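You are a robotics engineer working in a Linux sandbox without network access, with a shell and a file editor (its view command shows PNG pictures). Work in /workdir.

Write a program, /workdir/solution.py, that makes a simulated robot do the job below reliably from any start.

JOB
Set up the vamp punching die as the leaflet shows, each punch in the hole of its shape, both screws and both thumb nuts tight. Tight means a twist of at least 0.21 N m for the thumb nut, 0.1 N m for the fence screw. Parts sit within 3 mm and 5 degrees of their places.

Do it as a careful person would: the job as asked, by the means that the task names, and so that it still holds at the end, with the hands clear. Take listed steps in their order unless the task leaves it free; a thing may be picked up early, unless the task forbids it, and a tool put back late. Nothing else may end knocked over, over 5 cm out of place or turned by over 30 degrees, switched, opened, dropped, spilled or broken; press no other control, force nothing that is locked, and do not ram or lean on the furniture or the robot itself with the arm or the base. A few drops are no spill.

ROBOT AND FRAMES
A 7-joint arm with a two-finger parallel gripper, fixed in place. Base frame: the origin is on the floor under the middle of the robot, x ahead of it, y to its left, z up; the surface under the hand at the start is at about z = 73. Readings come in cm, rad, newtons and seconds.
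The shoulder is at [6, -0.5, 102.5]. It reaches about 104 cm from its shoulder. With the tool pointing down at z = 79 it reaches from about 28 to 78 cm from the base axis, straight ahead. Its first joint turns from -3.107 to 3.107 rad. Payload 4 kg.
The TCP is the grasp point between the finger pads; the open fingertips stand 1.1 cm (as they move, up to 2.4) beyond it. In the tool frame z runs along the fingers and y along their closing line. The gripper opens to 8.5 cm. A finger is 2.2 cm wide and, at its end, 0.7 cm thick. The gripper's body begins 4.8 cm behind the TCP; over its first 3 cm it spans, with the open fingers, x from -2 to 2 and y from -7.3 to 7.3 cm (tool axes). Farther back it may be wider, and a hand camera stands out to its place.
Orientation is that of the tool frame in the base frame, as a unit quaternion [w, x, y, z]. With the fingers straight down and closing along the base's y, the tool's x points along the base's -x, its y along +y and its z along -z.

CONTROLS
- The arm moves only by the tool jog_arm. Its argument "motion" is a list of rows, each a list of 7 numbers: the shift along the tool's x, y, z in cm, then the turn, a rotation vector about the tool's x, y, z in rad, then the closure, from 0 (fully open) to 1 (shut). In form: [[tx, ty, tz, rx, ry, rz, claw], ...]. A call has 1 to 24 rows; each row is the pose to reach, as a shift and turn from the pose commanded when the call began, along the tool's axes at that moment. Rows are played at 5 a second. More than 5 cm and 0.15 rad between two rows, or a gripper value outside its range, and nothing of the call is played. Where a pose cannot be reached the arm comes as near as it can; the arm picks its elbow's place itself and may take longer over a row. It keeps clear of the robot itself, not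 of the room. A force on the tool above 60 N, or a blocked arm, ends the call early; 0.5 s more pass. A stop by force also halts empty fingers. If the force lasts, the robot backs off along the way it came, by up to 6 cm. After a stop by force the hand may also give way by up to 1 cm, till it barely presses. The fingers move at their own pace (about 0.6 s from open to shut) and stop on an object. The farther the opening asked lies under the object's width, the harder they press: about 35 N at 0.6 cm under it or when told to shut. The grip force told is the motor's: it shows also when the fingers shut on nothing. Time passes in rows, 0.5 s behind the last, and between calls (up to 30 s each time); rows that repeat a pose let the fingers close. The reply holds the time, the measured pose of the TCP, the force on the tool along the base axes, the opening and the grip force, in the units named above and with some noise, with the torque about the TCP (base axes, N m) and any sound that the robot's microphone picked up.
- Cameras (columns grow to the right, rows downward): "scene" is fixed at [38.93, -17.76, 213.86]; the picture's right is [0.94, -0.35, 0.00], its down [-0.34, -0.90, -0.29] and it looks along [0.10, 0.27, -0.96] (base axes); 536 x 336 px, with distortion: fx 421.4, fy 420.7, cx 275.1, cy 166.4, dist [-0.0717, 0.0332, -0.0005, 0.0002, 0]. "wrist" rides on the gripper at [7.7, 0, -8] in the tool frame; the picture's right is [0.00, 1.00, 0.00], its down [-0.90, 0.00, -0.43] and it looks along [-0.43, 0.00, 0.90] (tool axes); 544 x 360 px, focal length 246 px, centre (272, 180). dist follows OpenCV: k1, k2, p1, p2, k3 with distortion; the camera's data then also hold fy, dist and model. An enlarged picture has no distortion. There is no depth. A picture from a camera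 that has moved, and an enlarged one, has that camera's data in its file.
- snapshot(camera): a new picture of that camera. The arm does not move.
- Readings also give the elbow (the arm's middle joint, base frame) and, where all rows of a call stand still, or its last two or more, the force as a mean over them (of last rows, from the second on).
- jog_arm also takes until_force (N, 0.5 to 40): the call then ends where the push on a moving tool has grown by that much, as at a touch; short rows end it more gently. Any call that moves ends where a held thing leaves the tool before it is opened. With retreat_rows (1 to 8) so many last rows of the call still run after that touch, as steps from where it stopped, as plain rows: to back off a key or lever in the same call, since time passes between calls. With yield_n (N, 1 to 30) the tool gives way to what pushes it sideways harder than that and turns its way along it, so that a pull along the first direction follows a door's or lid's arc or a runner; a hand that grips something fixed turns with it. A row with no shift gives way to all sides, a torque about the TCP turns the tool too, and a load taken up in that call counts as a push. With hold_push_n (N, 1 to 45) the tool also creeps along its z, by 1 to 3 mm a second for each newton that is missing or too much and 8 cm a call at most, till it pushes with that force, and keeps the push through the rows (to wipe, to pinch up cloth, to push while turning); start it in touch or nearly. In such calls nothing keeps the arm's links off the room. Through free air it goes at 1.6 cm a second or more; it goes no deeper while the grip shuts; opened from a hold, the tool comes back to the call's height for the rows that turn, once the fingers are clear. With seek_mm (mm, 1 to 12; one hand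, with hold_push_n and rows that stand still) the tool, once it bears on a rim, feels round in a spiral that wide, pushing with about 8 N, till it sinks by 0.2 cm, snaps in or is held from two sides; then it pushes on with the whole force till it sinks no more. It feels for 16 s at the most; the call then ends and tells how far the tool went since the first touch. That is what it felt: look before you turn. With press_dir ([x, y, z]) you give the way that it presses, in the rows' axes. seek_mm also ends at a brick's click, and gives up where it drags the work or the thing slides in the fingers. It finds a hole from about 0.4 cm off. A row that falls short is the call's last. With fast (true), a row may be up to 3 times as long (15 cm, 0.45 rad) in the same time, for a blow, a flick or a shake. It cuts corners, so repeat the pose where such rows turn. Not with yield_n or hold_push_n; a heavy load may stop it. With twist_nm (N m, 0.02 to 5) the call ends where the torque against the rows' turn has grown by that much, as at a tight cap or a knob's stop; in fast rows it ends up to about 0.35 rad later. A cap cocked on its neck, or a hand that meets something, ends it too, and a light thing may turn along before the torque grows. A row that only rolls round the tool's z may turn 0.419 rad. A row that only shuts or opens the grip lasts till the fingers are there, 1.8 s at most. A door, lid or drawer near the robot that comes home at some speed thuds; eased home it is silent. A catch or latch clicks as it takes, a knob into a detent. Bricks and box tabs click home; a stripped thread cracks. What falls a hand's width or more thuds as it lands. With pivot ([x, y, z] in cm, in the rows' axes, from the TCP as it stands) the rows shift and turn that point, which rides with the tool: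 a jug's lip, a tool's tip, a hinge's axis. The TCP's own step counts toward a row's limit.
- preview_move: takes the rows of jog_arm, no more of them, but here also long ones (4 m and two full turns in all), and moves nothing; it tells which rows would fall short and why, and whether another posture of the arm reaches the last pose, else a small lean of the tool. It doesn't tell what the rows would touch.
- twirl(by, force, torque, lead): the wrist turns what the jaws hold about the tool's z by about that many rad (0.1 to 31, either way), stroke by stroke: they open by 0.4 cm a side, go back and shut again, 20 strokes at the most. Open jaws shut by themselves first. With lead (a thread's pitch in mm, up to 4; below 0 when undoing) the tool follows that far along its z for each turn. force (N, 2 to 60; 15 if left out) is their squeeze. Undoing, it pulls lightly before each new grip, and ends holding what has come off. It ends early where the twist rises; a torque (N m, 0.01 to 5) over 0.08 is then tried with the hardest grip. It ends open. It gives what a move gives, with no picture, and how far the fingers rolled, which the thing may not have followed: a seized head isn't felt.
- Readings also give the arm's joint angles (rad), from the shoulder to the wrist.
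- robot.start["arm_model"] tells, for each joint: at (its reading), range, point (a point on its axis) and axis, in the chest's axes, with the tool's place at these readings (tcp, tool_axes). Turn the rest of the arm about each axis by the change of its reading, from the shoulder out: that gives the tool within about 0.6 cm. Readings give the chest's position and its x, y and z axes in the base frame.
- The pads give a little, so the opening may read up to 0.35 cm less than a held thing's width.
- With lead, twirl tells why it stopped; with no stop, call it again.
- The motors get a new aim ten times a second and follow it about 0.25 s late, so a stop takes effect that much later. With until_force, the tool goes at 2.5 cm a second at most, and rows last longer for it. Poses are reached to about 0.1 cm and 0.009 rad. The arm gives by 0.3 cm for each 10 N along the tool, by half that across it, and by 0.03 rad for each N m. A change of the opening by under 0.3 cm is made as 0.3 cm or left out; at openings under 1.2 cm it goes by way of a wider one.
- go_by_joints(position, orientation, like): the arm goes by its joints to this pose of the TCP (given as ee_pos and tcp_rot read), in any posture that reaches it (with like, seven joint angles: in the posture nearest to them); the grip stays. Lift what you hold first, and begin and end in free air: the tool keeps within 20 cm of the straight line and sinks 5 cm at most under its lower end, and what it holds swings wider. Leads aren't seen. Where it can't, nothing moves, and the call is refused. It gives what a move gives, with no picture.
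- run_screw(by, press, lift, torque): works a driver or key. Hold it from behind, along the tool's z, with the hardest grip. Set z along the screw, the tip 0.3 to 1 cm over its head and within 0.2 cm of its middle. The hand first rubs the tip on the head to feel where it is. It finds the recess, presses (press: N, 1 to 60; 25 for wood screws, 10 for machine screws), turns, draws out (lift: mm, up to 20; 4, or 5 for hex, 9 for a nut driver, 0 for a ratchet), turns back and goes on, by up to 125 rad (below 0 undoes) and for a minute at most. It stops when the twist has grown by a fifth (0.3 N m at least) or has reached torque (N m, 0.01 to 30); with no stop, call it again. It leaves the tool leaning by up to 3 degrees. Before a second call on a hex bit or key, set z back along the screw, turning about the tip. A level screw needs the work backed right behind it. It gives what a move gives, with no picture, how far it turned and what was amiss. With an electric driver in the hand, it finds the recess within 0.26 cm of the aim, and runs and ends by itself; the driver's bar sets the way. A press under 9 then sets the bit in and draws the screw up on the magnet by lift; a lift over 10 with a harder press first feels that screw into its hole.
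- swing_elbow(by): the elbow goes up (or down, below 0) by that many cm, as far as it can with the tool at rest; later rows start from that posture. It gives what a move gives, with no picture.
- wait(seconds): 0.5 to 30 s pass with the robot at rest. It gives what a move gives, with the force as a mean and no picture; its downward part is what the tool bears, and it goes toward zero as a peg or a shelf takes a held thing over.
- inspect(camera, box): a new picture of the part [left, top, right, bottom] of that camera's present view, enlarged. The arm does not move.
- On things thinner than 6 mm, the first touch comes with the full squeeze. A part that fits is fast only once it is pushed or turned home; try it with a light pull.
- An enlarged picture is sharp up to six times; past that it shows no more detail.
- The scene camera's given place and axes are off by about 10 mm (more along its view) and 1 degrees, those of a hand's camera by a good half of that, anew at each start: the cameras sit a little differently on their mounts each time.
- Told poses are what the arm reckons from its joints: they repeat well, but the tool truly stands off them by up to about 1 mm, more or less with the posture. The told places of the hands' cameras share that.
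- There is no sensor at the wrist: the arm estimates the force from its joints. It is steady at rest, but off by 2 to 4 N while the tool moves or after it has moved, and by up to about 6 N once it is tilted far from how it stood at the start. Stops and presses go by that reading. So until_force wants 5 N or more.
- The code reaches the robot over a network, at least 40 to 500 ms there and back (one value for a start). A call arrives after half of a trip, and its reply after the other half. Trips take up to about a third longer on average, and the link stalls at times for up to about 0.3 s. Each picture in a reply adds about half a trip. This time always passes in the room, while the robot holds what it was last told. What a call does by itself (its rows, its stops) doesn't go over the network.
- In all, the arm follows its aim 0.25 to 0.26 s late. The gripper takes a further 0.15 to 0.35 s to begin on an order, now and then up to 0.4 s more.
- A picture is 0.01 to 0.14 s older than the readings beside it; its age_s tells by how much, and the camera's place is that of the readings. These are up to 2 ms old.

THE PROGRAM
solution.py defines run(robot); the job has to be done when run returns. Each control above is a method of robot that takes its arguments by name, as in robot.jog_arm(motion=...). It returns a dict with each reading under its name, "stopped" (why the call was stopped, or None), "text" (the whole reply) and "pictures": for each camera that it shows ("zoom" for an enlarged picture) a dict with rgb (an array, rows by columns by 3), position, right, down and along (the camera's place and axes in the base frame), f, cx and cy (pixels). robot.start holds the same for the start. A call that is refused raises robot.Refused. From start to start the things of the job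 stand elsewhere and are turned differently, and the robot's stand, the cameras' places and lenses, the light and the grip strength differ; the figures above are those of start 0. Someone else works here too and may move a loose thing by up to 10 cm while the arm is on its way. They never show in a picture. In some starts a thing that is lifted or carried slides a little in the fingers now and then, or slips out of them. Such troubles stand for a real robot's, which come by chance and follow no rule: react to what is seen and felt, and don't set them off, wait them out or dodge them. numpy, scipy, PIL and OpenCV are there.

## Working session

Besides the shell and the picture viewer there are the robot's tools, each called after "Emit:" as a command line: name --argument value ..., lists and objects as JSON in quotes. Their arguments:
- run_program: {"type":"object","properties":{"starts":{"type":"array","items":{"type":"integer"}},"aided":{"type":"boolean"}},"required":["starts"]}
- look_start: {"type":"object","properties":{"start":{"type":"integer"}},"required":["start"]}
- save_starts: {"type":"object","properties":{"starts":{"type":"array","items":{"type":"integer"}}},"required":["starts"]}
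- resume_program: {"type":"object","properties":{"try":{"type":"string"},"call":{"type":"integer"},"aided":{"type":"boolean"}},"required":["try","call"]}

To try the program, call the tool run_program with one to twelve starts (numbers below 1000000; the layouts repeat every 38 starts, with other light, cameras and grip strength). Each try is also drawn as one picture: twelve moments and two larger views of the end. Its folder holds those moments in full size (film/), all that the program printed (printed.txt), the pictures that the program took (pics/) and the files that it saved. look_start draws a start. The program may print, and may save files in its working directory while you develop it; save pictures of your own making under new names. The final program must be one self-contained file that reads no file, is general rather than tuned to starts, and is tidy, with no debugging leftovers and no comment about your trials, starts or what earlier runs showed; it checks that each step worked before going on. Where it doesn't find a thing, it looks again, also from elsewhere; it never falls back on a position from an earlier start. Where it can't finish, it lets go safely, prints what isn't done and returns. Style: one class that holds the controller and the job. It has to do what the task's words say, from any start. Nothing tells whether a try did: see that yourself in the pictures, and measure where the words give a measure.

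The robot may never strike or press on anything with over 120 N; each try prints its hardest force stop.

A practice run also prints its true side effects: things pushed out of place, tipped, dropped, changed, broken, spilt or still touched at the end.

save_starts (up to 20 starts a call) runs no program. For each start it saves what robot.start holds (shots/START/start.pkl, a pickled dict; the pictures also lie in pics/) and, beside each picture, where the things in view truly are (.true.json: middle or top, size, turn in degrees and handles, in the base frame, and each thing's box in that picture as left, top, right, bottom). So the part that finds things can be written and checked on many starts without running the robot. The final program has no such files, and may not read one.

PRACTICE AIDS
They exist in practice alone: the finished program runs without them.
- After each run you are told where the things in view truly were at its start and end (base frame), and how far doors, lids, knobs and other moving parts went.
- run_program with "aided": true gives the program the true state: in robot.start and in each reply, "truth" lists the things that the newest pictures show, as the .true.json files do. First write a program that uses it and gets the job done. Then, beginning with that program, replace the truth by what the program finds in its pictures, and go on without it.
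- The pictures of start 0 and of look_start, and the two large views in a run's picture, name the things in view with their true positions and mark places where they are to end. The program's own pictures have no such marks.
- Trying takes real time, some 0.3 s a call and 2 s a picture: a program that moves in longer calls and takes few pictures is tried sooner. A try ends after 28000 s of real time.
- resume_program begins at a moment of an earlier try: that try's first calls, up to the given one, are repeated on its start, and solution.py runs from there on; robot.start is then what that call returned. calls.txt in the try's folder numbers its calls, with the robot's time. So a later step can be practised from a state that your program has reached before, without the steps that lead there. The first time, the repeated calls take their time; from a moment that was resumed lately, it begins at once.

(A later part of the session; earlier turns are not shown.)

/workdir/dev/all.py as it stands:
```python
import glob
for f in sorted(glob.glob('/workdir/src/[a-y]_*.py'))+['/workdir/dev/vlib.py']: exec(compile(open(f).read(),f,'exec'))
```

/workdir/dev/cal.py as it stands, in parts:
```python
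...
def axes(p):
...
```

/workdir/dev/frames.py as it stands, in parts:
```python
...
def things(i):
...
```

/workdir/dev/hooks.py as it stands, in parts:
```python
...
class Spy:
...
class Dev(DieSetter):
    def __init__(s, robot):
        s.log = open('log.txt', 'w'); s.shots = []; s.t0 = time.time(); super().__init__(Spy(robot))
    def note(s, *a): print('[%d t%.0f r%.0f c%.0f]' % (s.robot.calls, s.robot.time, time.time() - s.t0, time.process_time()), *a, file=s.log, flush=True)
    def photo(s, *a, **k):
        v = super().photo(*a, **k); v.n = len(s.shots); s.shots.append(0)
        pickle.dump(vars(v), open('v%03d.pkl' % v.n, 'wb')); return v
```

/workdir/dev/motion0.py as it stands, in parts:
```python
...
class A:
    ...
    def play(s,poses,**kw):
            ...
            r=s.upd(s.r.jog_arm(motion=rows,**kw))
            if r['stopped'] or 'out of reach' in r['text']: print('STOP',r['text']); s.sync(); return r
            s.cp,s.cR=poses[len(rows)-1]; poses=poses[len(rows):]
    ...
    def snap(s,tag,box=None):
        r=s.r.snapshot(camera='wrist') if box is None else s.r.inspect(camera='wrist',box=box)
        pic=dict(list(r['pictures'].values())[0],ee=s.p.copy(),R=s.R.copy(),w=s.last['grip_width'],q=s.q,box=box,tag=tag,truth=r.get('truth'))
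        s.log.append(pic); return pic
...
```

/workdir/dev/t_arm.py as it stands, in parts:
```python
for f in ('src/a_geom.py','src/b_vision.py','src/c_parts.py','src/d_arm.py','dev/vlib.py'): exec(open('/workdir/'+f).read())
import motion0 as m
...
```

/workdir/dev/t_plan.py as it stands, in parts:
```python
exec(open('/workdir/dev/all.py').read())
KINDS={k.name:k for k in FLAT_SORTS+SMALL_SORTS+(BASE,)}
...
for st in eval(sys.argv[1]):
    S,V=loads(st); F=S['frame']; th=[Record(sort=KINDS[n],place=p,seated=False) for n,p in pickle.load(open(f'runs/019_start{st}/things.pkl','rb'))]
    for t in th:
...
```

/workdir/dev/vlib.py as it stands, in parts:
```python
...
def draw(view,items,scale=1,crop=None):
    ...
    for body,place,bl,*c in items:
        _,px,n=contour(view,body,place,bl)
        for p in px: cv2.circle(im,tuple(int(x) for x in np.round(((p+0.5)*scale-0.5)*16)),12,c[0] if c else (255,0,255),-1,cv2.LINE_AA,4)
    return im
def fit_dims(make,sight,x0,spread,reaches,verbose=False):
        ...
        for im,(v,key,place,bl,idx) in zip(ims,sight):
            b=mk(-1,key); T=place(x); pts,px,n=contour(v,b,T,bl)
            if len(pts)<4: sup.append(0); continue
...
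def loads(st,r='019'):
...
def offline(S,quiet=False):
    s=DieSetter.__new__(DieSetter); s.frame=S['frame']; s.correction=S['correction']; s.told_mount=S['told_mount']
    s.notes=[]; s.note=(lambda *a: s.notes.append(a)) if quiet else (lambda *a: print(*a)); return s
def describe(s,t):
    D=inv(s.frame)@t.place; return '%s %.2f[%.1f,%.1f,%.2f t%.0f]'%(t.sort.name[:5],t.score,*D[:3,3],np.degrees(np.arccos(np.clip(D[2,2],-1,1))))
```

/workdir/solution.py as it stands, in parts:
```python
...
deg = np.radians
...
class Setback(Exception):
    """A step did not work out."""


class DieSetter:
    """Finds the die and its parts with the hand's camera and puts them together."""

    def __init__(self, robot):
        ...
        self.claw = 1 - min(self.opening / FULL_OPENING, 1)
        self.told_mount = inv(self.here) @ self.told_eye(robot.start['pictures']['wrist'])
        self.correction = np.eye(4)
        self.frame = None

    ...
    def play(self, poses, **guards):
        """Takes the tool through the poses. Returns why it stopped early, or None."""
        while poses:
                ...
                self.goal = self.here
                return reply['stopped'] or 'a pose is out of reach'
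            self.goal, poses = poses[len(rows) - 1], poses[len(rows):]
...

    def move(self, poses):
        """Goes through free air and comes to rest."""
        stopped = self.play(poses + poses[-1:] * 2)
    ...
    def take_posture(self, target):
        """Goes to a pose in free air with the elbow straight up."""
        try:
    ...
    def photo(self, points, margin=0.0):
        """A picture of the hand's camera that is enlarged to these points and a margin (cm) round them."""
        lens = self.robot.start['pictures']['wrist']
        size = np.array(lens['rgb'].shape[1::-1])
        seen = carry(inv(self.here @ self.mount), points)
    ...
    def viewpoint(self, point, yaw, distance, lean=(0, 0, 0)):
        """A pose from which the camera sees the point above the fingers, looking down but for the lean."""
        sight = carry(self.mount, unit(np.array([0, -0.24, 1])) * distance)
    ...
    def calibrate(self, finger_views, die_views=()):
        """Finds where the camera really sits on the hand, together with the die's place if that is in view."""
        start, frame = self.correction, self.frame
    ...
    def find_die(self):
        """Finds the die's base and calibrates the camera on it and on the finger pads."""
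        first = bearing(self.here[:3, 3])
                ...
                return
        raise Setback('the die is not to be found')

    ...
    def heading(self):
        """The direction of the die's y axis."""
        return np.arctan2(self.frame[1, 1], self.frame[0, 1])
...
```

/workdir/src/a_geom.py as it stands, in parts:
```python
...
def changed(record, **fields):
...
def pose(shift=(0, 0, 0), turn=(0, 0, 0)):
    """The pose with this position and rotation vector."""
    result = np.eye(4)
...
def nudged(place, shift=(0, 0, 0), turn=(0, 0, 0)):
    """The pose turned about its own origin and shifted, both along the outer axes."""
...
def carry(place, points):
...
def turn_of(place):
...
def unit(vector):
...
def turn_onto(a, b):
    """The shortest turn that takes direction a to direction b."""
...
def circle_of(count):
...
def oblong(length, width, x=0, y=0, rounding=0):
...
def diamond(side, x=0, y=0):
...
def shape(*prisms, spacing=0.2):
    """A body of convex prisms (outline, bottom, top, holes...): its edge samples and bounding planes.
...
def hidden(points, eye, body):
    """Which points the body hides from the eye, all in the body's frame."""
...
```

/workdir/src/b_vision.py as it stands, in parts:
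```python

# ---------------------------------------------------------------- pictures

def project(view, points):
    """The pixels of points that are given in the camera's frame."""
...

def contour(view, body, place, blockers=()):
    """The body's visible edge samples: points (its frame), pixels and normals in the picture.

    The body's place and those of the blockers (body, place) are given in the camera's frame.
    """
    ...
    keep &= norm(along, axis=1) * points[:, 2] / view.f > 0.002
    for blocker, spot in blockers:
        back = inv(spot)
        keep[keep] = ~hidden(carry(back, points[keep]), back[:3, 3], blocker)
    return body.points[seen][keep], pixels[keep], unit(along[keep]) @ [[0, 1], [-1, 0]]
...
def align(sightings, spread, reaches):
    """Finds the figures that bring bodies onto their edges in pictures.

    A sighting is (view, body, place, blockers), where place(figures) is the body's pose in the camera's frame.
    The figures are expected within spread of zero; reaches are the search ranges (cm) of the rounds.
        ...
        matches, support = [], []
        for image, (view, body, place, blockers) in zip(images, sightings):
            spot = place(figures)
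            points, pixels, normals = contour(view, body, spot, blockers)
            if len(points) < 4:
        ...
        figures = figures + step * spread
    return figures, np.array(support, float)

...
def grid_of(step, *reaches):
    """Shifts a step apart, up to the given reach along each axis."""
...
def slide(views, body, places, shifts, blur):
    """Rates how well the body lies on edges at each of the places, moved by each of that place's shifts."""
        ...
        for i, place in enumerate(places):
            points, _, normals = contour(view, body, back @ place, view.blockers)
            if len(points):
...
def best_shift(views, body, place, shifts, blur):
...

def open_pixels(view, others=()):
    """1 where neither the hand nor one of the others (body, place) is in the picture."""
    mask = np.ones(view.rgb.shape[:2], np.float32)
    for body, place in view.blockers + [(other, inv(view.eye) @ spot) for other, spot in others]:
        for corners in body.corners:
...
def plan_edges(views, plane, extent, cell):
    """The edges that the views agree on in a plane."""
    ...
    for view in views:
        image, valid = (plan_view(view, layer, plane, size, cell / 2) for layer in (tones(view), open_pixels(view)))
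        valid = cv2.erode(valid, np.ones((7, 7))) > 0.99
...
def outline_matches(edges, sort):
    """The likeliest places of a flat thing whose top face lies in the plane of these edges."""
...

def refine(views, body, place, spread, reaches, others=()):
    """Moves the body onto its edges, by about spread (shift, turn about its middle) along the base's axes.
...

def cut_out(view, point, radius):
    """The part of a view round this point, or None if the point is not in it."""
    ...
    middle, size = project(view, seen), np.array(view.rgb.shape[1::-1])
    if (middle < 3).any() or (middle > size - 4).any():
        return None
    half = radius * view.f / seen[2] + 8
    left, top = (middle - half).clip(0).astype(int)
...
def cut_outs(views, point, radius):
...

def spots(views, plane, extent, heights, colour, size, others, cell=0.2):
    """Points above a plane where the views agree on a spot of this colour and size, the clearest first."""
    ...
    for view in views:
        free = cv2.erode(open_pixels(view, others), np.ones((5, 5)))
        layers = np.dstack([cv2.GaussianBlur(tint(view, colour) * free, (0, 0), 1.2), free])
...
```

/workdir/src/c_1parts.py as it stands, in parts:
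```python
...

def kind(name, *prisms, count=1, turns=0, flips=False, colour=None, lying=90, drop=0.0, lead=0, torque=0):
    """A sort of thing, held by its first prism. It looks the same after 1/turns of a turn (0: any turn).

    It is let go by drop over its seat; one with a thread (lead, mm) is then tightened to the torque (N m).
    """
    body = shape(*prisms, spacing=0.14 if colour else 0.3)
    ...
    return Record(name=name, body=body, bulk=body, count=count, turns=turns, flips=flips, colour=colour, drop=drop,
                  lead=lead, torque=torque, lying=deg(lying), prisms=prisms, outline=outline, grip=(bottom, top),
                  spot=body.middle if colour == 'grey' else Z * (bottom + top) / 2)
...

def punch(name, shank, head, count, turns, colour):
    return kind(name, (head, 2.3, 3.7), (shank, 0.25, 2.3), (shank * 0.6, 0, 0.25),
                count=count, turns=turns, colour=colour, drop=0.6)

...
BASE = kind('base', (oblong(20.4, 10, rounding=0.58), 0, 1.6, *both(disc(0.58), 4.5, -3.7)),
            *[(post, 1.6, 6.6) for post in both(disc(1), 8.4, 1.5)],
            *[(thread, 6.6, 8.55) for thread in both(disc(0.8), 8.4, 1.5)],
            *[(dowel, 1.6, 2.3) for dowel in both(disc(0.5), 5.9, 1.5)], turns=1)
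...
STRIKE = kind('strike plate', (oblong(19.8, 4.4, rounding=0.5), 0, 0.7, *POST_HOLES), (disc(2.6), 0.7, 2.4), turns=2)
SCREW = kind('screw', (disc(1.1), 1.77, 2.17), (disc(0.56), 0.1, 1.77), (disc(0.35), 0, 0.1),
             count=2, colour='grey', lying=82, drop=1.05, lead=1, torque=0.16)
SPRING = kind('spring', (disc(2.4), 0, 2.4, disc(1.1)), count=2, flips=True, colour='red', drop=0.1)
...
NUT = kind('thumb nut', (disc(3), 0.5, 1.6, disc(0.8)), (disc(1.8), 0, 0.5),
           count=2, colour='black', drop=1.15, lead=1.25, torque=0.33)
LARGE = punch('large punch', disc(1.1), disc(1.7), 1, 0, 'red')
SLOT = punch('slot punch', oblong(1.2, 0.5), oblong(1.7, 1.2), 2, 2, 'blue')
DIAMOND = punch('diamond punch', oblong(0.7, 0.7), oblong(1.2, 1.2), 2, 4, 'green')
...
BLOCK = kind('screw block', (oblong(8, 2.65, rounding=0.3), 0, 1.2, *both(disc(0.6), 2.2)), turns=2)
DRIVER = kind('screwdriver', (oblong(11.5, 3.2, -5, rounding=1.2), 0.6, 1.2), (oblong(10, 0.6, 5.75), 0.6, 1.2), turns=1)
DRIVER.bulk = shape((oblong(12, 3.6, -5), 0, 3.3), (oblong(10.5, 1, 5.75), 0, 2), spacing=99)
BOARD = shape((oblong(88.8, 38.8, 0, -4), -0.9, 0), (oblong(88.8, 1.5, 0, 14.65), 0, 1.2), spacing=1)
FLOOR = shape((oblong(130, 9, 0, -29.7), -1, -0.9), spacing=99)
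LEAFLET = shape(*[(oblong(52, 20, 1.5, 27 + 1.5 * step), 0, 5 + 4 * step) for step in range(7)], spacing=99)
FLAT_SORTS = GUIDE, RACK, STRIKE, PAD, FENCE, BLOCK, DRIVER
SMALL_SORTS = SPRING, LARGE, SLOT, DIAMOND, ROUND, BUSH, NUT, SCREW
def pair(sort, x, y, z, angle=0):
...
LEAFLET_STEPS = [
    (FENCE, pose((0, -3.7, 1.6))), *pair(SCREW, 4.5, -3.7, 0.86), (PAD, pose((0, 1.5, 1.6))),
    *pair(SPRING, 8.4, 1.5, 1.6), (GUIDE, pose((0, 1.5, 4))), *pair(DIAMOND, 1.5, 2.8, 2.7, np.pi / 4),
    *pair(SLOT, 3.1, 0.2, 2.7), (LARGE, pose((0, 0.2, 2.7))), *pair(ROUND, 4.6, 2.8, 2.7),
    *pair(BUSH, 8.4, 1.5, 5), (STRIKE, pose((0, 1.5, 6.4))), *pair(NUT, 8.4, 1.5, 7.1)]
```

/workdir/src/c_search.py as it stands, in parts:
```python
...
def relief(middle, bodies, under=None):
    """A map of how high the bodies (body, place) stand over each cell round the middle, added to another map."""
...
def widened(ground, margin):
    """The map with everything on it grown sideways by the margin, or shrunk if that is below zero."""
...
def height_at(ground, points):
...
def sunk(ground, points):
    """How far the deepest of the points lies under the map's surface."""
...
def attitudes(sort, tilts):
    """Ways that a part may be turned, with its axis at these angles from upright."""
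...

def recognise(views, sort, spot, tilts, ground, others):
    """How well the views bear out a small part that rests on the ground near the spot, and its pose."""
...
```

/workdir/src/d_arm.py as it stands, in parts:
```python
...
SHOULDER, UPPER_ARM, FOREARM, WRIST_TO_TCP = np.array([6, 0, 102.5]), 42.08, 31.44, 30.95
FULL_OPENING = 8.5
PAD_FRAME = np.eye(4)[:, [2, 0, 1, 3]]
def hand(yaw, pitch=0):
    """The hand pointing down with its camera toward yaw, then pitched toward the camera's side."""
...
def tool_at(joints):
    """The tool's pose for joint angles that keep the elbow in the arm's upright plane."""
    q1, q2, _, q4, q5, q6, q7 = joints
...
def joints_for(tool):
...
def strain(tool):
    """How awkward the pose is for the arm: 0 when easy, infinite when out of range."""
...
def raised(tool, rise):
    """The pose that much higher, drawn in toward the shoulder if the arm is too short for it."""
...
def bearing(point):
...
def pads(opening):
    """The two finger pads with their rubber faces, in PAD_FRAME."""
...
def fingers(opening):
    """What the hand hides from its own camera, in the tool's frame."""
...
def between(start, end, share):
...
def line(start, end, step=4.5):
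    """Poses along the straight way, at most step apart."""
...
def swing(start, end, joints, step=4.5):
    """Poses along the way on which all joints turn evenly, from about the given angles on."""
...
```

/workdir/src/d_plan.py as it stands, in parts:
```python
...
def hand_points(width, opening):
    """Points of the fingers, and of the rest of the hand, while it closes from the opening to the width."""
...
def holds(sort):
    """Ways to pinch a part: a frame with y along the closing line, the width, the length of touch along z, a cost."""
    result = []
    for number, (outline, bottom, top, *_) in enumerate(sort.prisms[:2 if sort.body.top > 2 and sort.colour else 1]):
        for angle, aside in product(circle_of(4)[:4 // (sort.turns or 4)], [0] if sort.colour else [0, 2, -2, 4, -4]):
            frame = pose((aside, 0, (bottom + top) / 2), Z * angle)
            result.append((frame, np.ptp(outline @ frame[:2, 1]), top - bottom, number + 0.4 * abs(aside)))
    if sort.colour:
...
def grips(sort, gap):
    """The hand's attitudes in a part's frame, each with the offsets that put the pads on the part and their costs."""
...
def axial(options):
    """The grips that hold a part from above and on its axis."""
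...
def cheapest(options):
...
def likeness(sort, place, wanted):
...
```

```bash
cd /workdir && python3 - <<'E'
p='src/c_1parts.py'; s=open(p).read()
s=s.replace('''def kind(name, *prisms, count=1, turns=0, flips=False, colour=None, lying=90, drop=0.0, lead=0, torque=0):
    """A sort of thing, held by its first prism. It looks the same after 1/turns of a turn (0: any turn).

    It is let go by drop over its seat; one with a thread (lead, mm) is then tightened to the torque (N m).
    """''','''def kind(name, *prisms, count=1, turns=0, flips=False, colour=None, lying=90, sure=0.42, drop=0.0, thread=None):
    """A sort of thing, best held by its first prism. It looks the same after 1/turns of a turn (0: any turn).

    Small parts have a colour and lie at an angle (degrees) when they fall over. From a support of sure on, a match
    in the pictures is trusted. A part is let go by drop over its seat.
    """''')
s=s.replace("lead=lead, torque=torque, lying","thread=thread, sure=sure, lying")
s=s.replace("lying=82, drop=1.05, lead=1, torque=0.16)","lying=82, sure=0.29, drop=0.5, thread=Record(lead=1, length=0.57, torque=0.16))")
s=s.replace("colour='black', drop=1.15, lead=1.25, torque=0.33)","colour='black', drop=-0.2, thread=Record(lead=1.25, length=1.2, torque=0.33))")
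s=s.replace("def punch(name, shank, head, count, turns, colour):","def punch(name, shank, head, count, turns, colour, drop=0.6):").replace("colour=colour, drop=0.6)","colour=colour, drop=drop)")
s=s.replace("2, 2, 'blue')","2, 2, 'blue', drop=1)")
s=s.replace("*pair(SCREW, 4.5, -3.7, 0.86)","*pair(SCREW, 4.5, -3.7, 1.43)").replace("*pair(NUT, 8.4, 1.5, 7.1)","*pair(NUT, 8.4, 1.5, 8.3)")
s=s.replace("(oblong(10, 0.6, 5.75), 0.6, 1.2), turns=1)","(oblong(10, 0.6, 5.75), 0.6, 1.2),\n              turns=1, sure=0.25)")
open(p,'w').write(s)

p='src/b_vision.py'; s=open(p).read()
s=s.replace('''def open_pixels(view, others=()):
    """1 where neither the hand nor one of the others (body, place) is in the picture."""
    mask = np.ones(view.rgb.shape[:2], np.float32)
    for body, place in view.blockers + [(other, inv(view.eye) @ spot) for other, spot in others]:''','''def amid(views, bodies):
    """The views, with these bodies (body, place) as blockers too."""
    return [changed(view, blockers=view.blockers + [(body, inv(view.eye) @ place) for body, place in bodies])
            for view in views]


def open_pixels(view):
    """1 where no blocker is in the picture."""
    mask = np.ones(view.rgb.shape[:2], np.float32)
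    for body, place in view.blockers:''')
i=s.index('def refine('); j=s.index('def cut_out(')
s=s[:i]+'''def refine(views, body, place, spread, reaches):
    """Moves the body onto its edges, by about spread (shift, turn about its middle) along the outer axes.

    Returns how well the views bear it out (its support, 0 to 1) and its place.
    """
    centred = place @ pose(body.middle)

    def moved(figures):
        return nudged(centred, figures[:3], figures[3:]) @ pose(-body.middle)

    sightings = [(view, body, lambda figures, back=inv(view.eye): back @ moved(figures)) for view in views]
    figures, (support, count) = align(sightings, np.maximum(spread, 1e-4), reaches)
    return support @ count / max(count.sum() + 10, 0.25 * len(body.points)), moved(figures)


def best_of(fits):
    return max(fits, key=lambda fit: fit[0])


'''+s[j:]
s=s.replace('''    A sighting is (view, body, place, blockers), where''','''    A sighting is (view, body, place), where''')
s=s.replace("for image, (view, body, place, blockers) in zip(images, sightings):","for image, (view, body, place) in zip(images, sightings):")
s=s.replace("contour(view, body, spot, blockers)","contour(view, body, spot)").replace("return figures, np.array(support, float)","return figures, np.reshape(support, (-1, 2)).T")
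s=s.replace("contour(view, body, back @ place, view.blockers)","contour(view, body, back @ place)")
s=s.replace("def contour(view, body, place, blockers=()):","def contour(view, body, place):").replace("    The body's place and those of the blockers (body, place) are given in the camera's frame.","    The body's place and those of the view's blockers (body, place) are given in the camera's frame.")
s=s.replace('''    for blocker, spot in blockers:
        back = inv(spot)
        keep[keep] = ~hidden(carry(back, points[keep]), back[:3, 3], blocker)''','''    sight = unit(carry(place, body.middle))
    for blocker, spot in view.blockers:
        middle = carry(spot, blocker.middle)
        if norm(middle - (middle @ sight) * sight) < blocker.radius + body.radius:
            back = inv(spot)
            keep[keep] = ~hidden(carry(back, points[keep]), back[:3, 3], blocker)''')
s=s.replace("def spots(views, plane, extent, heights, colour, size, others, cell=0.2):","def spots(views, plane, extent, heights, colour, size, cell=0.2):").replace("open_pixels(view, others)","open_pixels(view)")
s=s.replace('''    if (middle < 3).any() or (middle > size - 4).any():
        return None
''','''    border = 0.8 * view.f / seen[2]
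    if (middle < border).any() or (middle > size - border).any():
        return None
''')
open(p,'w').write(s)

p='src/c_search.py'; s=open(p).read()
i=s.index('def recognise(')
s=s[:i]+'''def recognise(views, sort, spot, ground):
    """The support and the pose of a small part that rests on the ground near the spot."""
    views = cut_outs(views, spot, 5)
    tilts = [0, 82, 90, 180]
    if np.ptp(height_at(ground, spot + grid_of(0.5, 2.5, 2.5, 0))) > 0.3:
        tilts += [20, 40, 60, 110]
    places = [pose(spot) @ turn @ pose(-sort.spot) for turn in attitudes(sort, deg(tilts))]
    shifts = np.tile(grid_of(0.16, 0.8, 0.8, 0), (len(places), 1, 1))
    for place, shift in zip(places, shifts):
        shift[:, 2] = sunk(ground, carry(place, sort.body.points[::3]) + shift[:, None])
    scores = slide(views, sort.body, places, shifts, 0.11)
    fits = []
    for i in np.argsort(-scores.max(1))[:5]:
        support, place = refine(views, sort.body, nudged(places[i], shifts[i, scores[i].argmax()]),
                                (0.3, 0.3, 0.1, 0.15, 0.15, 0.2), (0.25, 0.18, 0.12, 0.08))
        afloat = abs(sunk(ground, carry(place, sort.body.points)))
        fits.append((support * min(1, 0.2 + 0.4 * len(views)) - 0.2 * max(0, afloat - 0.25), place))
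    return best_of(fits)


def find_small(views, sort, count, area, extent, ground):
    """Likely (support, pose) of small parts of a sort over an area; it goes on till count of them are sure."""
    found = []
    width = np.ptp(sort.outline[:, 0])
    for spot in spots(views, area, extent, np.arange(-0.3, 7, 0.7), sort.colour, width)[:count + 9]:
        sure = [carry(place, sort.spot) for support, place in found if support > sort.sure + 0.04]
        if len(sure) >= count:
            break
        if all(norm(other[:2] - spot[:2]) > width / 2 for other in sure):
            found.append(recognise(views, sort, spot, ground))
    return sorted(found, key=lambda fit: -fit[0])


def find_flat(views, edges, sort):
    """The support and the pose of a flat thing that lies on the board."""
    fits = []
    for place in outline_matches(edges, sort):
        seeing = [view for view in views if len(contour(view, sort.body, inv(view.eye) @ place)[0]) > 20]
        fits.append(refine(seeing, sort.body, place, (0.5, 0.5, 0.3, 0, 0, 0.05), (0.4, 0.3, 0.15)))
    return best_of(fits)


def settled(sort, place, ground):
    """The pose put quite upright, and down on the ground, if it is about so."""
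    upward = place[:3, 2] * np.sign(place[2, 2])
    if upward[2] > np.cos(deg(9 if sort.colour else 2)):
        centred = place @ pose(sort.body.middle)
        place = nudged(centred, turn=turn_onto(upward, Z)) @ pose(-sort.body.middle)
    depth = sunk(ground, carry(place, sort.body.points))
    return nudged(place, Z * depth) if abs(depth) < 0.2 else place
'''
open(p,'w').write(s)

p='src/d_plan.py'; s=open(p).read()
s=s.replace('''    """Ways to pinch a part: a frame with y along the closing line, the width, the length of touch along z, a cost."""''','''    """Ways to pinch a part: a frame with y along the closing line, the width, the length of touch along z, a cost."""''')
s=s.replace('''        for angle, aside in product(circle_of(4)[:4 // (sort.turns or 4)], [0] if sort.colour else [0, 2, -2, 4, -4]):
            frame = pose((aside, 0, (bottom + top) / 2), Z * angle)
''','''        asides = [0, 2, -2, 4, -4] if not sort.colour else [0, 0.3, -0.3] if sort.turns and not number else [0]
        for angle, aside in product(circle_of(4)[:4 // (sort.turns or 4)], asides):
            frame = pose(turn=Z * angle) @ pose((aside, 0, (bottom + top) / 2))
''')
open(p,'w').write(s)
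E
cat > src/e_class.py <<'E'


# ---------------------------------------------------------------- the job

class Setback(Exception):
    """A step did not work out."""


class DieSetter:
    """Finds the die and its parts with the hand's camera and puts them together."""

    def __init__(self, robot):
        self.robot = robot
        self.read(robot.start)
        self.goal = self.here
        self.claw = 1 - min(self.opening / FULL_OPENING, 1)
        self.told_mount = inv(self.here) @ self.told_eye(robot.start['pictures']['wrist'])
        self.correction = np.eye(4)
        self.frame = self.room = self.held = None
        self.things = []
        self.surveys = 0

    # ------------------------------------------------------------ moving

    def read(self, reply):
        self.here = pose(reply['ee_pos'], Rotation.from_quat(np.roll(reply['tcp_rot'], -1)).as_rotvec())
        self.joints = np.array(reply['joint angles'])
        self.opening = reply['grip_width']
        return reply

    def play(self, poses, **guards):
        """Takes the tool through the poses. Returns why it stopped early, or None."""
        while poses:
            back, rows = inv(self.goal), []
            for place in poses[:24]:
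                step = back @ place
                if rows and norm(turn_of(step)) > 1.5:
                    break
                rows.append([*step[:3, 3], *turn_of(step), self.claw])
            reply = self.read(self.robot.jog_arm(motion=rows, **guards))
            if reply['stopped'] or 'out of reach' in reply['text']:
                self.goal = self.here
                return reply['stopped'] or 'a pose is out of reach'
            self.goal, poses = poses[len(rows) - 1], poses[len(rows):]
        return None

    def move(self, poses):
        """Goes through free air and comes to rest."""
        stopped = self.play(poses + poses[-1:] * 2)
        if stopped:
            raise Setback(stopped)
        self.goal = between(self.goal, self.here, 0.5)

    def set_opening(self, opening):
        self.claw = float(np.clip(1 - opening / FULL_OPENING, 0, 1))
        self.read(self.robot.jog_arm(motion=[[0] * 6 + [self.claw]]))

    def lack(self, tool):
        """How much higher than this pose the hand and what it holds have to be for free travel."""
        if self.room is None:
            return 0
        points = np.concatenate(hand_points(1, 6))
        if self.held:
            points = np.r_[points, carry(inv(self.held.grip.pose), self.held.thing.sort.body.points)]
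        return sunk(self.room.near, carry(tool, points)) + 1.2

    def travel(self, target):
        """Goes to the target, or as low over it as is safe, on a way that clears everything."""
        start, target = (raised(end, self.lack(end)) for end in (self.goal, target))
        ends = start, target
        for _ in range(20):
            way = swing(*ends, self.joints)
            lacking = max(map(self.lack, way))
            if lacking < 0.3:
                break
            level = min(end[2, 3] for end in ends) + lacking + 0.5
            ends = [raised(end, level - end[2, 3]) for end in ends]
        up = line(self.goal, ends[0]) + [ends[0]] if ends[0] is not self.goal else []
        down = [ends[1]] + line(ends[1], target) if ends[1] is not target else []
        self.move(up + way + down)
        if abs(self.joints[2]) > 0.6:
            self.read(self.robot.swing_elbow(by=30))

    def take_posture(self, target):
        """Goes to a pose in free air with the elbow straight up."""
        try:
            self.read(self.robot.go_by_joints(
                position=target[:3, 3].tolist(), like=joints_for(target).tolist(),
                orientation=np.roll(Rotation.from_matrix(target[:3, :3]).as_quat(), 1).tolist()))
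            self.goal = self.here
        except self.robot.Refused:
            pass
        self.travel(target)

    @staticmethod
    def backed_off(tool, distance):
        """The pose moved as nearly upward as the fingers can slide along what is between them."""
        return nudged(tool, unit(Z - tool[2, 1] * tool[:3, 1]) * distance)

    def lower(self, tool, slowly, force):
        """Brings the tool down to this pose, the last cm slowly, or till it meets the force. Returns the way left."""
        above, near = self.backed_off(tool, max(slowly, 2.5)), self.backed_off(tool, slowly)
        if self.goal[2, 3] > above[2, 3] + 0.3:
            way = line(self.goal, above, 2) + line(above, near, 1)
        else:
            way = []
        self.play(way + line((way or [self.goal])[-1], tool, 0.24) + [tool] * 2, until_force=force)
        return self.here[2, 3] - tool[2, 3]

    def withdraw(self):
        self.move(line(self.goal, self.backed_off(self.goal, 2.5), 0.9))

    # ------------------------------------------------------------ looking

    @staticmethod
    def told_eye(picture):
        return np.r_[np.c_[picture['right'], picture['down'], picture['along'], picture['position']], [[0, 0, 0, 1]]]

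    @property
    def mount(self):
        return self.told_mount @ self.correction

    @property
    def heading(self):
        """The direction of the die's y axis."""
        return np.arctan2(self.frame[1, 1], self.frame[0, 1])

    def photo(self, points, margin):
        """A picture of the hand's camera that is enlarged to these points and a margin (cm) round them."""
        lens = self.robot.start['pictures']['wrist']
        size = np.array(lens['rgb'].shape[1::-1])
        seen = carry(inv(self.here @ self.mount), points)
        pixels = project(Record(f=lens['f'], centre=(lens['cx'], lens['cy'])), seen)
        span = np.ptp(pixels, axis=0) + 2 * margin * lens['f'] / seen[:, 2].mean()
        half = size / 2 * np.clip((span / size).max(), 1 / 6, 0.99)
        middle = np.clip((pixels.min(0) + pixels.max(0)) / 2, half, size - half)
        picture = self.robot.inspect(camera='wrist', box=np.r_[middle - half, middle + half].tolist())['pictures']['zoom']
        told = self.told_eye(picture)
        return Record(rgb=picture['rgb'], f=picture['f'], centre=np.array([picture['cx'], picture['cy']]) - 0.5,
                      told=told, eye=told @ self.correction, opening=self.opening,
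                      blockers=[(fingers(self.opening), inv(self.mount))])

    def viewpoint(self, point, yaw, distance, lean=(0, 0, 0)):
        """A pose from which the camera sees the point above the fingers, looking down but for the lean."""
        sight = carry(self.mount, unit(np.array([0, -0.24, 1])) * distance)
        outward = np.cross(carry(pose(turn=Z * bearing(point)), X), Z)
        options = []
        for extra in deg(np.arange(-40, 51, 5)):
            tool = pose(point, outward * extra) @ pose(turn=lean) @ hand(yaw, deg(12)) @ pose(-sight)
            options.append((-abs(extra) - 2 * strain(tool) - 0.1 * max(0, self.lack(tool)), tool))
        return best_of(options)[1]

    def finger_views(self):
        views = []
        for opening in (7, 1.2):
            self.set_opening(opening)
            views.append(changed(self.photo(carry(self.here @ PAD_FRAME, pads(self.opening).points), 1.1), blockers=[]))
        return views

    def calibrate(self, finger_views, die_views=()):
        """Finds where the camera really sits on the hand, together with the die's place if that is in view."""
        start, frame = self.correction, self.frame

        def corrected(figures):
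            return start @ pose(figures[:3], figures[3:6])

        def moved(figures):
            return nudged(frame, figures[6:9], Z * figures[9])

        sightings = [(view, pads(view.opening), lambda figures: inv(self.told_mount @ corrected(figures)) @ PAD_FRAME)
                     for view in finger_views]
        sightings += [(view, BASE.body, lambda figures, view=view: inv(view.told @ corrected(figures)) @ moved(figures))
                      for view in die_views]
        figures, (support, _) = align(sightings, [0.3] * 3 + [0.01] * 3 + [1, 1, 1, 0.05],
                                      (0.2, 0.2, 0.15, 0.1, 0.1, 0.05, 0.05))
        self.correction = corrected(figures)
        if die_views:
            self.frame = moved(figures)
        return support.min()

    def find_die(self):
        """Finds the die's base and calibrates the camera on it and on the finger pads."""
        first = bearing(self.here[:3, 3])
        for offset in deg([0, -30, 30, -15, 15, -55]):
            middle = carry(pose(SHOULDER * (1, 1, 0), Z * (first + offset)), [53, 0, 73.5])
            self.take_posture(self.viewpoint(middle, first + offset, 46))
            finger_views = self.finger_views()
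            shifts = grid_of(0.16, 1.6, 1.6, 2.6) @ finger_views[0].eye[:3, :3].T
            score = sum(slide([view], pads(view.opening), [view.eye @ inv(self.mount) @ PAD_FRAME], [shifts], 0.1)
                        for view in finger_views)
            self.correction = self.correction @ pose(-shifts[score.argmax()] @ finger_views[0].eye[:3, :3])
            self.calibrate(finger_views)
            area = pose(middle, Z * (first + offset)) @ pose((-24, -42, 0))
            views = [self.photo(carry(area, [(4, side, 0), (44, side + 44, 0)]), 0) for side in (0, 40)]
            self.frame = best_of(refine(views, BASE.body, place, (1, 1, 1, 0, 0, 0.05), (0.8, 0.6, 0.4, 0.3, 0.2))
                                 for place in outline_matches(plan_edges(views, area @ pose(Z * 2), (48, 84), 0.4), BASE))[1]
            views = []
            for yaw, lean in ((-80, 0), (0, -18), (80, 0), (20, 28)):
                self.travel(self.viewpoint(carry(self.frame, Z * 3), self.heading + deg(yaw), 28, self.frame[:3, 0] * deg(lean)))
                views.append(self.photo(carry(self.frame, BASE.body.points), 1.5))
                self.frame = nudged(self.frame, best_shift(views, BASE.body, self.frame, grid_of(0.2, 1.4, 1.4, 1.4), 0.15))
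                self.frame = refine(views, BASE.body, self.frame, (1, 1, 1, 0, 0, 0.05), (0.4, 0.3, 0.2))[1]
            quality = self.calibrate(finger_views, views)
            self.note('calib', quality, self.correction[:3, 3], turn_of(self.correction), self.frame[:3, 3], turn_of(self.frame))
            if quality > 0.3:
                self.things = [Record(sort=BASE, place=self.frame, seated=True, trusted=True)]
                self.chart()
                return
        raise Setback('the die is not to be found')

    def bodies(self, but=None):
        return [(thing.sort.body, thing.place) for thing in self.things if thing.trusted and thing is not but]

    def chart(self, but=None):
        """Maps the heights of all that is known."""
        bodies = [(thing.sort.bulk, thing.place) for thing in self.things if thing is not but]
        self.room = surroundings(relief(self.frame[:3, 3], [(BOARD, self.frame), (LEAFLET, self.frame)] + bodies))

    def footing(self, but=None):
        """The map of what a loose part may rest on."""
        return widened(relief(self.frame[:3, 3], [(BOARD, self.frame)] + self.bodies(but)), -0.1)

    def survey_views(self):
        """Pictures of the whole board from three sides; each survey takes them from other places."""
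        columns = (-28, 0, 28) if self.surveys % 3 < 2 else (-42, -14, 14, 42)
        way = (-1) ** self.surveys
        self.surveys += 1
        views = []
        for column, (forward, sideways), row in product(columns, ((14, -19), (-15, 0), (14, 19)), (7, -15.5)):
            tile = self.frame @ pose((column, row, 1))
            lean = tile[:3, :3] @ deg([way * forward + 0.6 * (row + 5), sideways - 0.4 * column, 0])
            self.travel(self.viewpoint(tile[:3, 3], self.heading, 37, lean))
            views.append(self.photo(carry(tile, np.c_[diamond(1) * (24, 17.5), np.zeros(4)]), 0.4))
        return views

    def find_things(self, views):
        """Finds anew all that is not yet in its seat."""
        self.things = [thing for thing in self.things if thing.seated]
        area, extent = self.frame @ pose((-54, -27, 0)), (108, 48)
        edges = plan_edges(views, area @ pose(Z), extent, 0.3)
        for sort in FLAT_SORTS + SMALL_SORTS:
            count = sort.count - sum(thing.sort is sort for thing in self.things)
            if not count:
                continue
            seen = amid(views, self.bodies() + [(FLOOR, self.frame)] * (sort is SCREW))
            fits = find_small(seen, sort, count, area, extent, self.footing()) if sort.colour else [find_flat(seen, edges, sort)]
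            self.note('found', sort.name, np.array([support for support, _ in fits]))
            for support, place in fits[:count + 2]:
                middle = carry(place, sort.body.middle)
                if support > 0.65 * sort.sure and all(norm(carry(thing.place, thing.sort.body.middle) - middle) > 0.9
                                                      for thing in self.things):
                    self.things.append(Record(sort=sort, place=place, seated=False, trusted=count > 0 and support > sort.sure))
                    count -= 1
        self.chart()

    def examine(self, thing):
        """Looks closely at a thing from two sides and corrects its place. Forgets it if it is not there."""
        sort = thing.sort
        self.chart()
        middle = carry(thing.place, sort.body.middle)
        outward = carry(pose(turn=Z * bearing(middle)), X)
        views = []
        for lean in sorted((-22, 22), key=lambda lean: lean * np.cross(outward, self.here[:3, 3] - middle)[2]):
            self.travel(self.viewpoint(middle, bearing(middle), 20 if sort.colour else 25, outward * deg(lean)))
            views.append(self.photo(carry(thing.place, sort.body.points), 1.6))
        views, ground = amid(views, self.bodies(thing)), self.footing(thing)
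        shift = best_shift(views, sort.body, thing.place, grid_of(0.12, 0.6, 0.6, 0.6), 0.08)
        fits = [refine(views, sort.body, place, (0.2, 0.2, 0.2, 0.1, 0.1, 0.1), (0.2, 0.12, 0.08, 0.08))
                for place in (thing.place, nudged(thing.place, shift))]
        if sort.colour and (best_of(fits)[0] < sort.sure + 0.1 or abs(thing.place[2, 2]) < 0.98):
            fits += find_small(views, sort, 1, pose((*middle[:2] - 4, self.frame[2, 3])), (8, 8), ground)[:1]
        support, place = best_of(fits)
        self.note('examine', sort.name, np.array([fit[0] for fit in fits]), self.where(place), 'was', self.where(thing.place))
        if support < sort.sure:
            self.forget(thing)
            raise Setback(f'the {sort.name} is not where it was')
        thing.place, thing.trusted = settled(sort, place, ground), True

    def forget(self, thing):
        """Gives up a place at which a thing is not; if it surely was there, all loose things have to be found anew."""
        self.things = [other for other in self.things if other is not thing]
        if thing.trusted:
            for other in self.things:
                other.outdated = not other.seated

    # ------------------------------------------------------------ handling

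    def pick(self, thing, grip):
        """Takes a thing up, after a last look from right above."""
        sort = thing.sort
        tool = tool_for(grip, sort, thing.place, self.room)
        self.claw = 1 - max(grip.opening, 4) / FULL_OPENING
        self.travel(raised(tool, 4.5))
        views = amid([self.photo(carry(thing.place, sort.body.points), 1.2)], self.bodies(thing))
        support, place = refine(views, sort.body, thing.place, (0.1, 0.1, 0, 0, 0, 0.03), (0.15, 0.1, 0.08))
        self.note('last look', round(support, 2), (place - thing.place)[:3, 3], 'tool', self.where(tool), self.joints)
        if support < 0.6 * sort.sure:
            raise Setback(f'the {sort.name} has moved')
        tool = place @ inv(thing.place) @ tool
        self.set_opening(grip.opening)
        short = self.lower(tool, 0.8, 7)
        if short > 0.35:
            raise Setback(f'the fingers meet something over the {sort.name}')
        if self.goal is not tool:
            self.move([nudged(self.goal, Z * 0.12)])
        self.set_opening(0)
        self.held = Record(thing=thing, grip=grip, origin=thing.place)
        self.note('gripped', round(short, 2), self.opening, round(grip.width, 2))
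        if abs(self.opening - grip.width + 0.05) > 0.35:
            self.release()
            raise Setback(f'the fingers did not close on the {sort.name}')
        self.withdraw()

    def check_hold(self):
        """Looks how the part sits in the fingers now. Returns how far its points have moved there."""
        grip, sort = self.held.grip, self.held.thing.sort
        if self.opening < grip.width - 0.4:
            raise Setback(f'the {sort.name} has slipped out')
        expected = inv(grip.pose)
        views = [changed(self.photo(carry(self.here @ expected, sort.body.points), 1), eye=self.mount)]
        support, place = refine(views, sort.body, expected, (0.1, 0.03, 0.05, 0.01, 0.05, 0.01), (0.15, 0.1, 0.08))
        moved = norm(carry(place, sort.body.points) - carry(expected, sort.body.points), axis=1).max()
        self.note('in hand', round(support, 2), round(moved, 2), (place - expected)[:3, 3], turn_of(place @ inv(expected)), self.opening)
        self.held.grip = changed(grip, pose=inv(place))
        return moved

    def put(self, place, seating):
        """Brings the held part to the place, feeling for the way in if that is its seat."""
        sort = self.held.thing.sort
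        planned = tool_for(self.held.grip, sort, place, self.room)
        place = planned @ inv(self.held.grip.pose)
        self.travel(raised(planned, 3))
        self.check_hold()
        tool = place @ self.held.grip.pose
        way_in = sunk(self.room.roomy, carry(place, sort.body.points))
        short = self.lower(tool, way_in + 0.6, 12 if seating else 6)
        self.note('put', round(short, 2), self.where(tool), self.joints)
        if seating and short > 0.4 + 0.3 * (sort is NUT):
            self.play([self.goal] * 3, hold_push_n=10, seek_mm=5, press_dir=(-self.goal[2, :3]).tolist())
            self.goal = self.here
            short = self.here[2, 3] - tool[2, 3]
            self.note('sought', round(short, 2), (self.here - tool)[:3, 3])
            if short > 0.4 + 0.3 * (sort is NUT):
                raise Setback(f'the {sort.name} does not go into its seat')
        self.held.thing.place = nudged(place, -Z * sort.drop * seating)

    def release(self):
        self.set_opening(self.held.grip.opening)
        self.held = None
        self.withdraw()

    def set_aside(self):
        """Puts what the hand holds down on a free spot."""
        thing, grip = self.held.thing, self.held.grip
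        self.withdraw()
        places = sorted(resting_places(thing.sort, self.room.wide, self.frame[2, 3]), key=lambda option: option[0])
        for _, place in places + [(0, self.held.origin)]:
            if tool_for(grip, thing.sort, place, self.room) is not None:
                self.put(place, False)
                break
        self.release()

    def recover(self):
        """Frees the hand after a setback."""
        if self.held and self.opening > 0.3:
            self.set_aside()
        elif self.held:
            self.forget(self.held.thing)
            self.held = None
        self.travel(self.goal)

    def candidate(self, sort, seat):
        """The loose thing of this sort to go on with; the board is surveyed if none is known."""
        for surveyed in (False, True):
            loose = [thing for thing in self.things if thing.sort is sort and not thing.seated]
            if loose and not any(getattr(thing, 'outdated', False) for thing in loose):
                return min(loose, key=lambda thing: (not thing.trusted, norm((thing.place - seat)[:3, 3])))
            if not surveyed:
                self.find_things(self.survey_views())
        raise Setback(f'no {sort.name} is to be found')

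    def advance(self, thing, seat):
        """Takes a thing to its seat, or else to where it can be gripped better."""
        sort = thing.sort
        self.chart(but=thing)
        over_seat = nudged(seat, Z * sort.drop)
        for gap in (0.35, 0.17):
            grip, place = choose_grip(sort, thing.place, over_seat, self.room, self.frame[2, 3], gap)
            if grip:
                break
        else:
            raise Setback(f'the {sort.name} cannot be gripped')
        self.note('plan', sort.name, grip.costs, grip.width, gap, 'seat' if place is over_seat else self.where(place))
        self.pick(thing, grip)
        self.put(place, place is over_seat)
        self.release()

    def install(self, sort, seat):
        """Goes on till a part of this sort is seen to be in the seat."""
        trouble = f'the {sort.name} does not stay in its seat'
        for _ in range(12):
            try:
                thing = self.candidate(sort, seat)
                self.examine(thing)
                gap, angle = likeness(sort, thing.place, seat)
                if gap < 0.25 and angle < deg(8 if sort.colour else 1.5):
                    thing.place, thing.seated = seat, True
                    return thing
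                self.advance(thing, seat)
            except Setback as setback:
                trouble = str(setback)
                self.note('SETBACK', trouble)
                self.recover()
        raise Setback(trouble)

    def tighten(self, thing):
        """Turns a screw or nut down with the fingers till it takes its torque."""
        sort, thread = thing.sort, thing.sort.thread
        self.chart(but=thing)
        grip = cheapest(axial(grips(sort, 0.35)))
        tool = tool_for(grip, sort, thing.place, self.room)
        self.claw = 1 - grip.opening / FULL_OPENING
        self.travel(raised(tool, 3))
        self.lower(tool, 0.8, 7)
        for _ in range(8):
            reply = self.read(self.robot.twirl(by=31, force=15, lead=thread.lead, torque=thread.torque))
            self.note('twirl', reply['stopped'], reply['fingers rolled'], (self.here - tool)[:3, 3])
            if 'torque asked' in (reply['stopped'] or ''):
                break
        self.goal, self.claw = self.here, 1 - self.opening / FULL_OPENING
        self.withdraw()
        thing.place = nudged(thing.place, -Z * thread.length)
        self.examine(thing)

    def work(self):
        self.find_die()
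        for sort, seat in LEAFLET_STEPS:
            self.install(sort, self.frame @ seat)
            seated = [thing for thing in self.things if thing.sort is sort and thing.seated]
            if sort.thread and len(seated) == sort.count:
                for thing in seated:
                    self.tighten(thing)
E
cat >> dev/hooks.py <<'E'
    def where(s, place):
        D = inv(s.frame) @ place
        return '[%.2f %.2f %.2f t%.0f h%.1f]' % (*D[:3, 3], np.degrees(np.arccos(np.clip(abs(D[2, 2]), -1, 1))), np.degrees(np.arctan2(D[1, 0], D[0, 0])))
    def save(s, name):
        st = {k: getattr(s, k) for k in ('frame', 'correction', 'told_mount', 'goal', 'claw', 'surveys')}
        st['things'] = [{**vars(t), 'sort': t.sort.name} for t in s.things]; st['lens'] = s.robot.start['pictures']['wrist']
        pickle.dump(st, open('state_%s.pkl' % name, 'wb')); s.note('STATE', name, 'call', s.robot.calls)
    def load(s, path):
        st = pickle.load(open(path, 'rb')); kinds = {k.name: k for k in FLAT_SORTS + SMALL_SORTS + (BASE,)}
        st['things'] = [Record(**{**t, 'sort': kinds[t['sort']]}) for t in st['things']]; vars(s).update(st); s.chart()
E
python3 - <<'E'
p='/workdir/dev/hooks.py'; s=open(p).read()
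s=s.replace("v.n = len(s.shots); s.shots.append(0)","v.n = len(s.shots); s.shots.append(0); print('   v%d' % v.n, file=s.log, end='')")
open(p,'w').write(s)
p='/workdir/src/e_class.py'; s=open(p).read()
s=s.replace("        self.told_mount = inv(self.here) @ self.told_eye(robot.start['pictures']['wrist'])\n","        self.lens = robot.start['pictures']['wrist']\n        self.told_mount = inv(self.here) @ self.told_eye(self.lens)\n")
s=s.replace("        lens = self.robot.start['pictures']['wrist']\n        size","        lens = self.lens\n        size")
open(p,'w').write(s)
p='/workdir/dev/hooks.py'; s=open(p).read()
s=s.replace("; st['lens'] = s.robot.start['pictures']['wrist']","; st['lens'] = s.lens")
s=s.replace("s.t0 = time.time(); super().__init__(Spy(robot))","s.t0 = time.time()\n        if 'wrist' not in robot.start.get('pictures', {}): robot.start['pictures'] = robot.snapshot(camera='wrist')['pictures']\n        super().__init__(Spy(robot))")
open(p,'w').write(s)
p='/workdir/dev/vlib.py'; s=open(p).read()
s=s.replace("contour(view,body,place,bl)\n","contour(changed(view,blockers=bl),body,place)\n").replace("contour(v,b,T,bl)","contour(changed(v,blockers=bl),b,T)")
s=s.replace("s.notes=[];","s.things=[Record(sort=BASE,place=s.frame,seated=True,trusted=True)]; s.notes=[];").replace("'%s %.2f[%.1f,%.1f,%.2f t%.0f]'%(t.sort.name[:5],t.score,","'%s%s[%.1f,%.1f,%.2f t%.0f]'%(t.sort.name[:5],'?'*(not t.trusted),")
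open(p,'w').write(s)
E
cat > dev/t_things.py <<'E'
exec(open('/workdir/dev/all.py').read())
for st in eval(sys.argv[1]):
    S,V=loads(st); t0=time.process_time(); s=offline(S,True); s.find_things(V)
    print(st,len(s.things),'%.0fs'%(time.process_time()-t0),' '.join(n[1][:3]+str(np.round(n[2][:4],2)).replace('0.','.') for n in s.notes))
    print('   ',' '.join(describe(s,t) for t in s.things if t.sort is SCREW or not t.trusted or t.sort is STRIKE or (abs(t.place[2,2])<.99 and t.sort is not SLOT)))
    pickle.dump([(t.sort.name,t.place) for t in s.things if t.trusted],open(f'runs/019_start{st}/things.pkl','wb'))
E
export OPENBLAS_NUM_THREADS=1; (python3 dev/t_things.py 0,2,4,9,10 > /tmp/a.txt 2>&1 & python3 dev/t_things.py 11,13,14,16,19 > /tmp/b.txt 2>&1; wait); cat /tmp/a.txt /tmp/b.txt
```

```text
0 25 58s gui[.68] rac[.75] str[.61] pad[.69] fen[.67] scr[.7] scr[.41] spr[.64 .63] lar[.53] slo[.51 .49] dia[.49 .45 .23 .21] rou[.51 .48] bus[.64 .49] thu[.59 .57] scr[.34 .32 .24 .24]
    strik[-25.0,-9.5,0.05 t0] bush[12.3,-25.5,-0.02 t91] screw[-11.1,-16.4,0.22 t82] screw[-9.1,-12.3,0.30 t83] screw?[2.7,13.8,1.36 t63] screw?[11.1,-23.4,0.28 t77]
2 26 57s gui[.64] rac[.71] str[.6] pad[.63] fen[.66] scr[.65] scr[.37] spr[.59 .57] lar[.46 .27 .13] slo[.49 .47] dia[.45 .43 .28 .19] rou[.49 .3  .3  .16] bus[.6  .58] thu[.55 .5 ] scr[.36 .24 .24 .19]
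    strik[-25.0,-9.5,0.12 t0] diamo?[24.6,16.0,0.52 t61] round?[6.1,-24.7,-0.44 t61] screw[4.6,-13.9,0.24 t80] screw?[-2.4,-9.2,0.70 t97] screw?[27.6,14.3,1.44 t88] screw?[12.2,12.7,3.69 t53]
4 25 58s gui[.69] rac[.77] str[.63] pad[.71] fen[.75] scr[.72] scr[.43] spr[.66 .65] lar[.49] slo[.54 .52] dia[.53 .44 .21 .2 ] rou[.57 .55] bus[.69 .64] thu[.52 .51] scr[.35 .31 .27 .26]
    strik[-25.0,-9.5,0.15 t0] thumb[17.3,-23.7,-0.20 t44] screw[11.3,2.7,0.23 t84] screw[-12.8,-0.7,0.28 t83] screw?[-40.0,-23.5,-0.60 t82] screw?[19.5,14.2,1.44 t81]
9 25 53s gui[.65] rac[.7] str[.58] pad[.65] fen[.62] scr[.66] scr[.28] spr[.58 .57] lar[.49] slo[.51 .49] dia[.41 .26 .22 .21] rou[.48 .48 .46] bus[.59 .43 .32 .32] thu[.47 .46] scr[.27 .26 .24 .21]
    strik[-25.0,-9.5,0.16 t0] diamo?[40.8,6.1,0.02 t1] bush[5.9,-25.4,0.07 t93] bush?[-49.0,-25.2,-0.09 t72] screw?[-2.5,-7.7,0.25 t79] screw?[-8.4,-5.3,1.30 t112] screw?[-8.5,-7.0,0.62 t91] screw?[16.8,-15.6,1.92 t83]
10 25 76s gui[.67] rac[.7] str[.58] pad[.67] fen[.61] scr[.69] scr[.39] spr[.6 .6] lar[.54] slo[.49 .49 .46 .25] dia[.47 .4  .3  .25] rou[.52 .49] bus[.61 .61] thu[.54 .48] scr[.33 .33 .32 .28]
    strik[-25.0,-9.5,0.09 t0] diamo?[36.2,12.2,0.00 t1] screw[-15.1,17.3,-0.74 t59] screw[13.7,-11.3,0.17 t79] screw?[-14.1,15.3,1.18 t57] screw?[-10.8,5.9,0.22 t82]
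11 25 54s gui[.72] rac[.72] str[.64] pad[.72] fen[.65] scr[.66] scr[.42] spr[.64 .6 ] lar[.52] slo[.49 .48] dia[.48 .45 .42 .22] rou[.54 .48] bus[.67 .64] thu[.53 .51] scr[.31 .29 .22 .2 ]
    strik[-25.1,-9.5,0.05 t0] screw[-8.3,-7.6,0.30 t83] screw[13.4,6.4,0.20 t83] screw?[32.1,-0.8,0.75 t39] screw?[-6.5,14.3,2.15 t106]
13 23 43s gui[.69] rac[.75] str[.62] pad[.62] fen[.71] scr[.67] scr[.42] spr[.63 .6 ] lar[.52] slo[.54 .47] dia[.5  .5  .46 .46] rou[.46 .39 .27 .23] bus[.64 .62] thu[.63 .57] scr[.39 .35]
    strik[-24.7,-11.3,0.04 t0] round?[17.8,13.3,-0.02 t1] screw[13.1,-15.0,0.19 t80] screw[-13.7,-4.0,0.33 t86]
14 24 68s gui[.64] rac[.7] str[.58] pad[.63] fen[.57] scr[.64] scr[.41] spr[.57 .54] lar[.49] slo[.49 .45 .44 .27] dia[.44 .44 .25 .24] rou[.51 .48] bus[.64 .58] thu[.53 .47 .12 .07] scr[.3  .29 .21 .  ]
    strik[-25.0,-9.5,0.16 t0] screw[-7.1,-16.1,0.19 t77] screw[3.1,11.8,0.34 t85] screw?[14.6,15.1,1.37 t58]
16 24 46s gui[.69] rac[.72] str[.63] pad[.65] fen[.69] scr[.64] scr[.36] spr[.61 .58] lar[.5] slo[.49 .48] dia[.49 .46 .46 .46] rou[.41 .23 .22 .19] bus[.62 .6 ] thu[.54 .49] scr[.42 .3  .23 .2 ]
    strik[-25.0,-9.5,0.07 t0] round?[10.0,12.7,-0.05 t1] screw[6.1,-16.3,0.24 t80] screw[16.6,-7.8,0.33 t82] screw?[-3.7,13.9,1.39 t85] screw?[-13.8,16.6,-0.78 t56]
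19 25 55s gui[.69] rac[.74] str[.62] pad[.7] fen[.65] scr[.67] scr[.41] spr[.62 .6 ] lar[.5] slo[.53 .52] dia[.49 .43 .37 .21] rou[.49 .47 .22 .22] bus[.59 .57] thu[.59 .57] scr[.34 .29 .26 .21]
    strik[-25.0,-9.5,0.15 t0] bush[6.6,-24.0,-0.30 t37] screw[-10.1,-17.3,0.28 t83] screw?[-14.0,3.9,0.24 t82] screw?[-15.4,-18.1,0.72 t95] screw?[-27.4,-19.5,0.53 t90]
```

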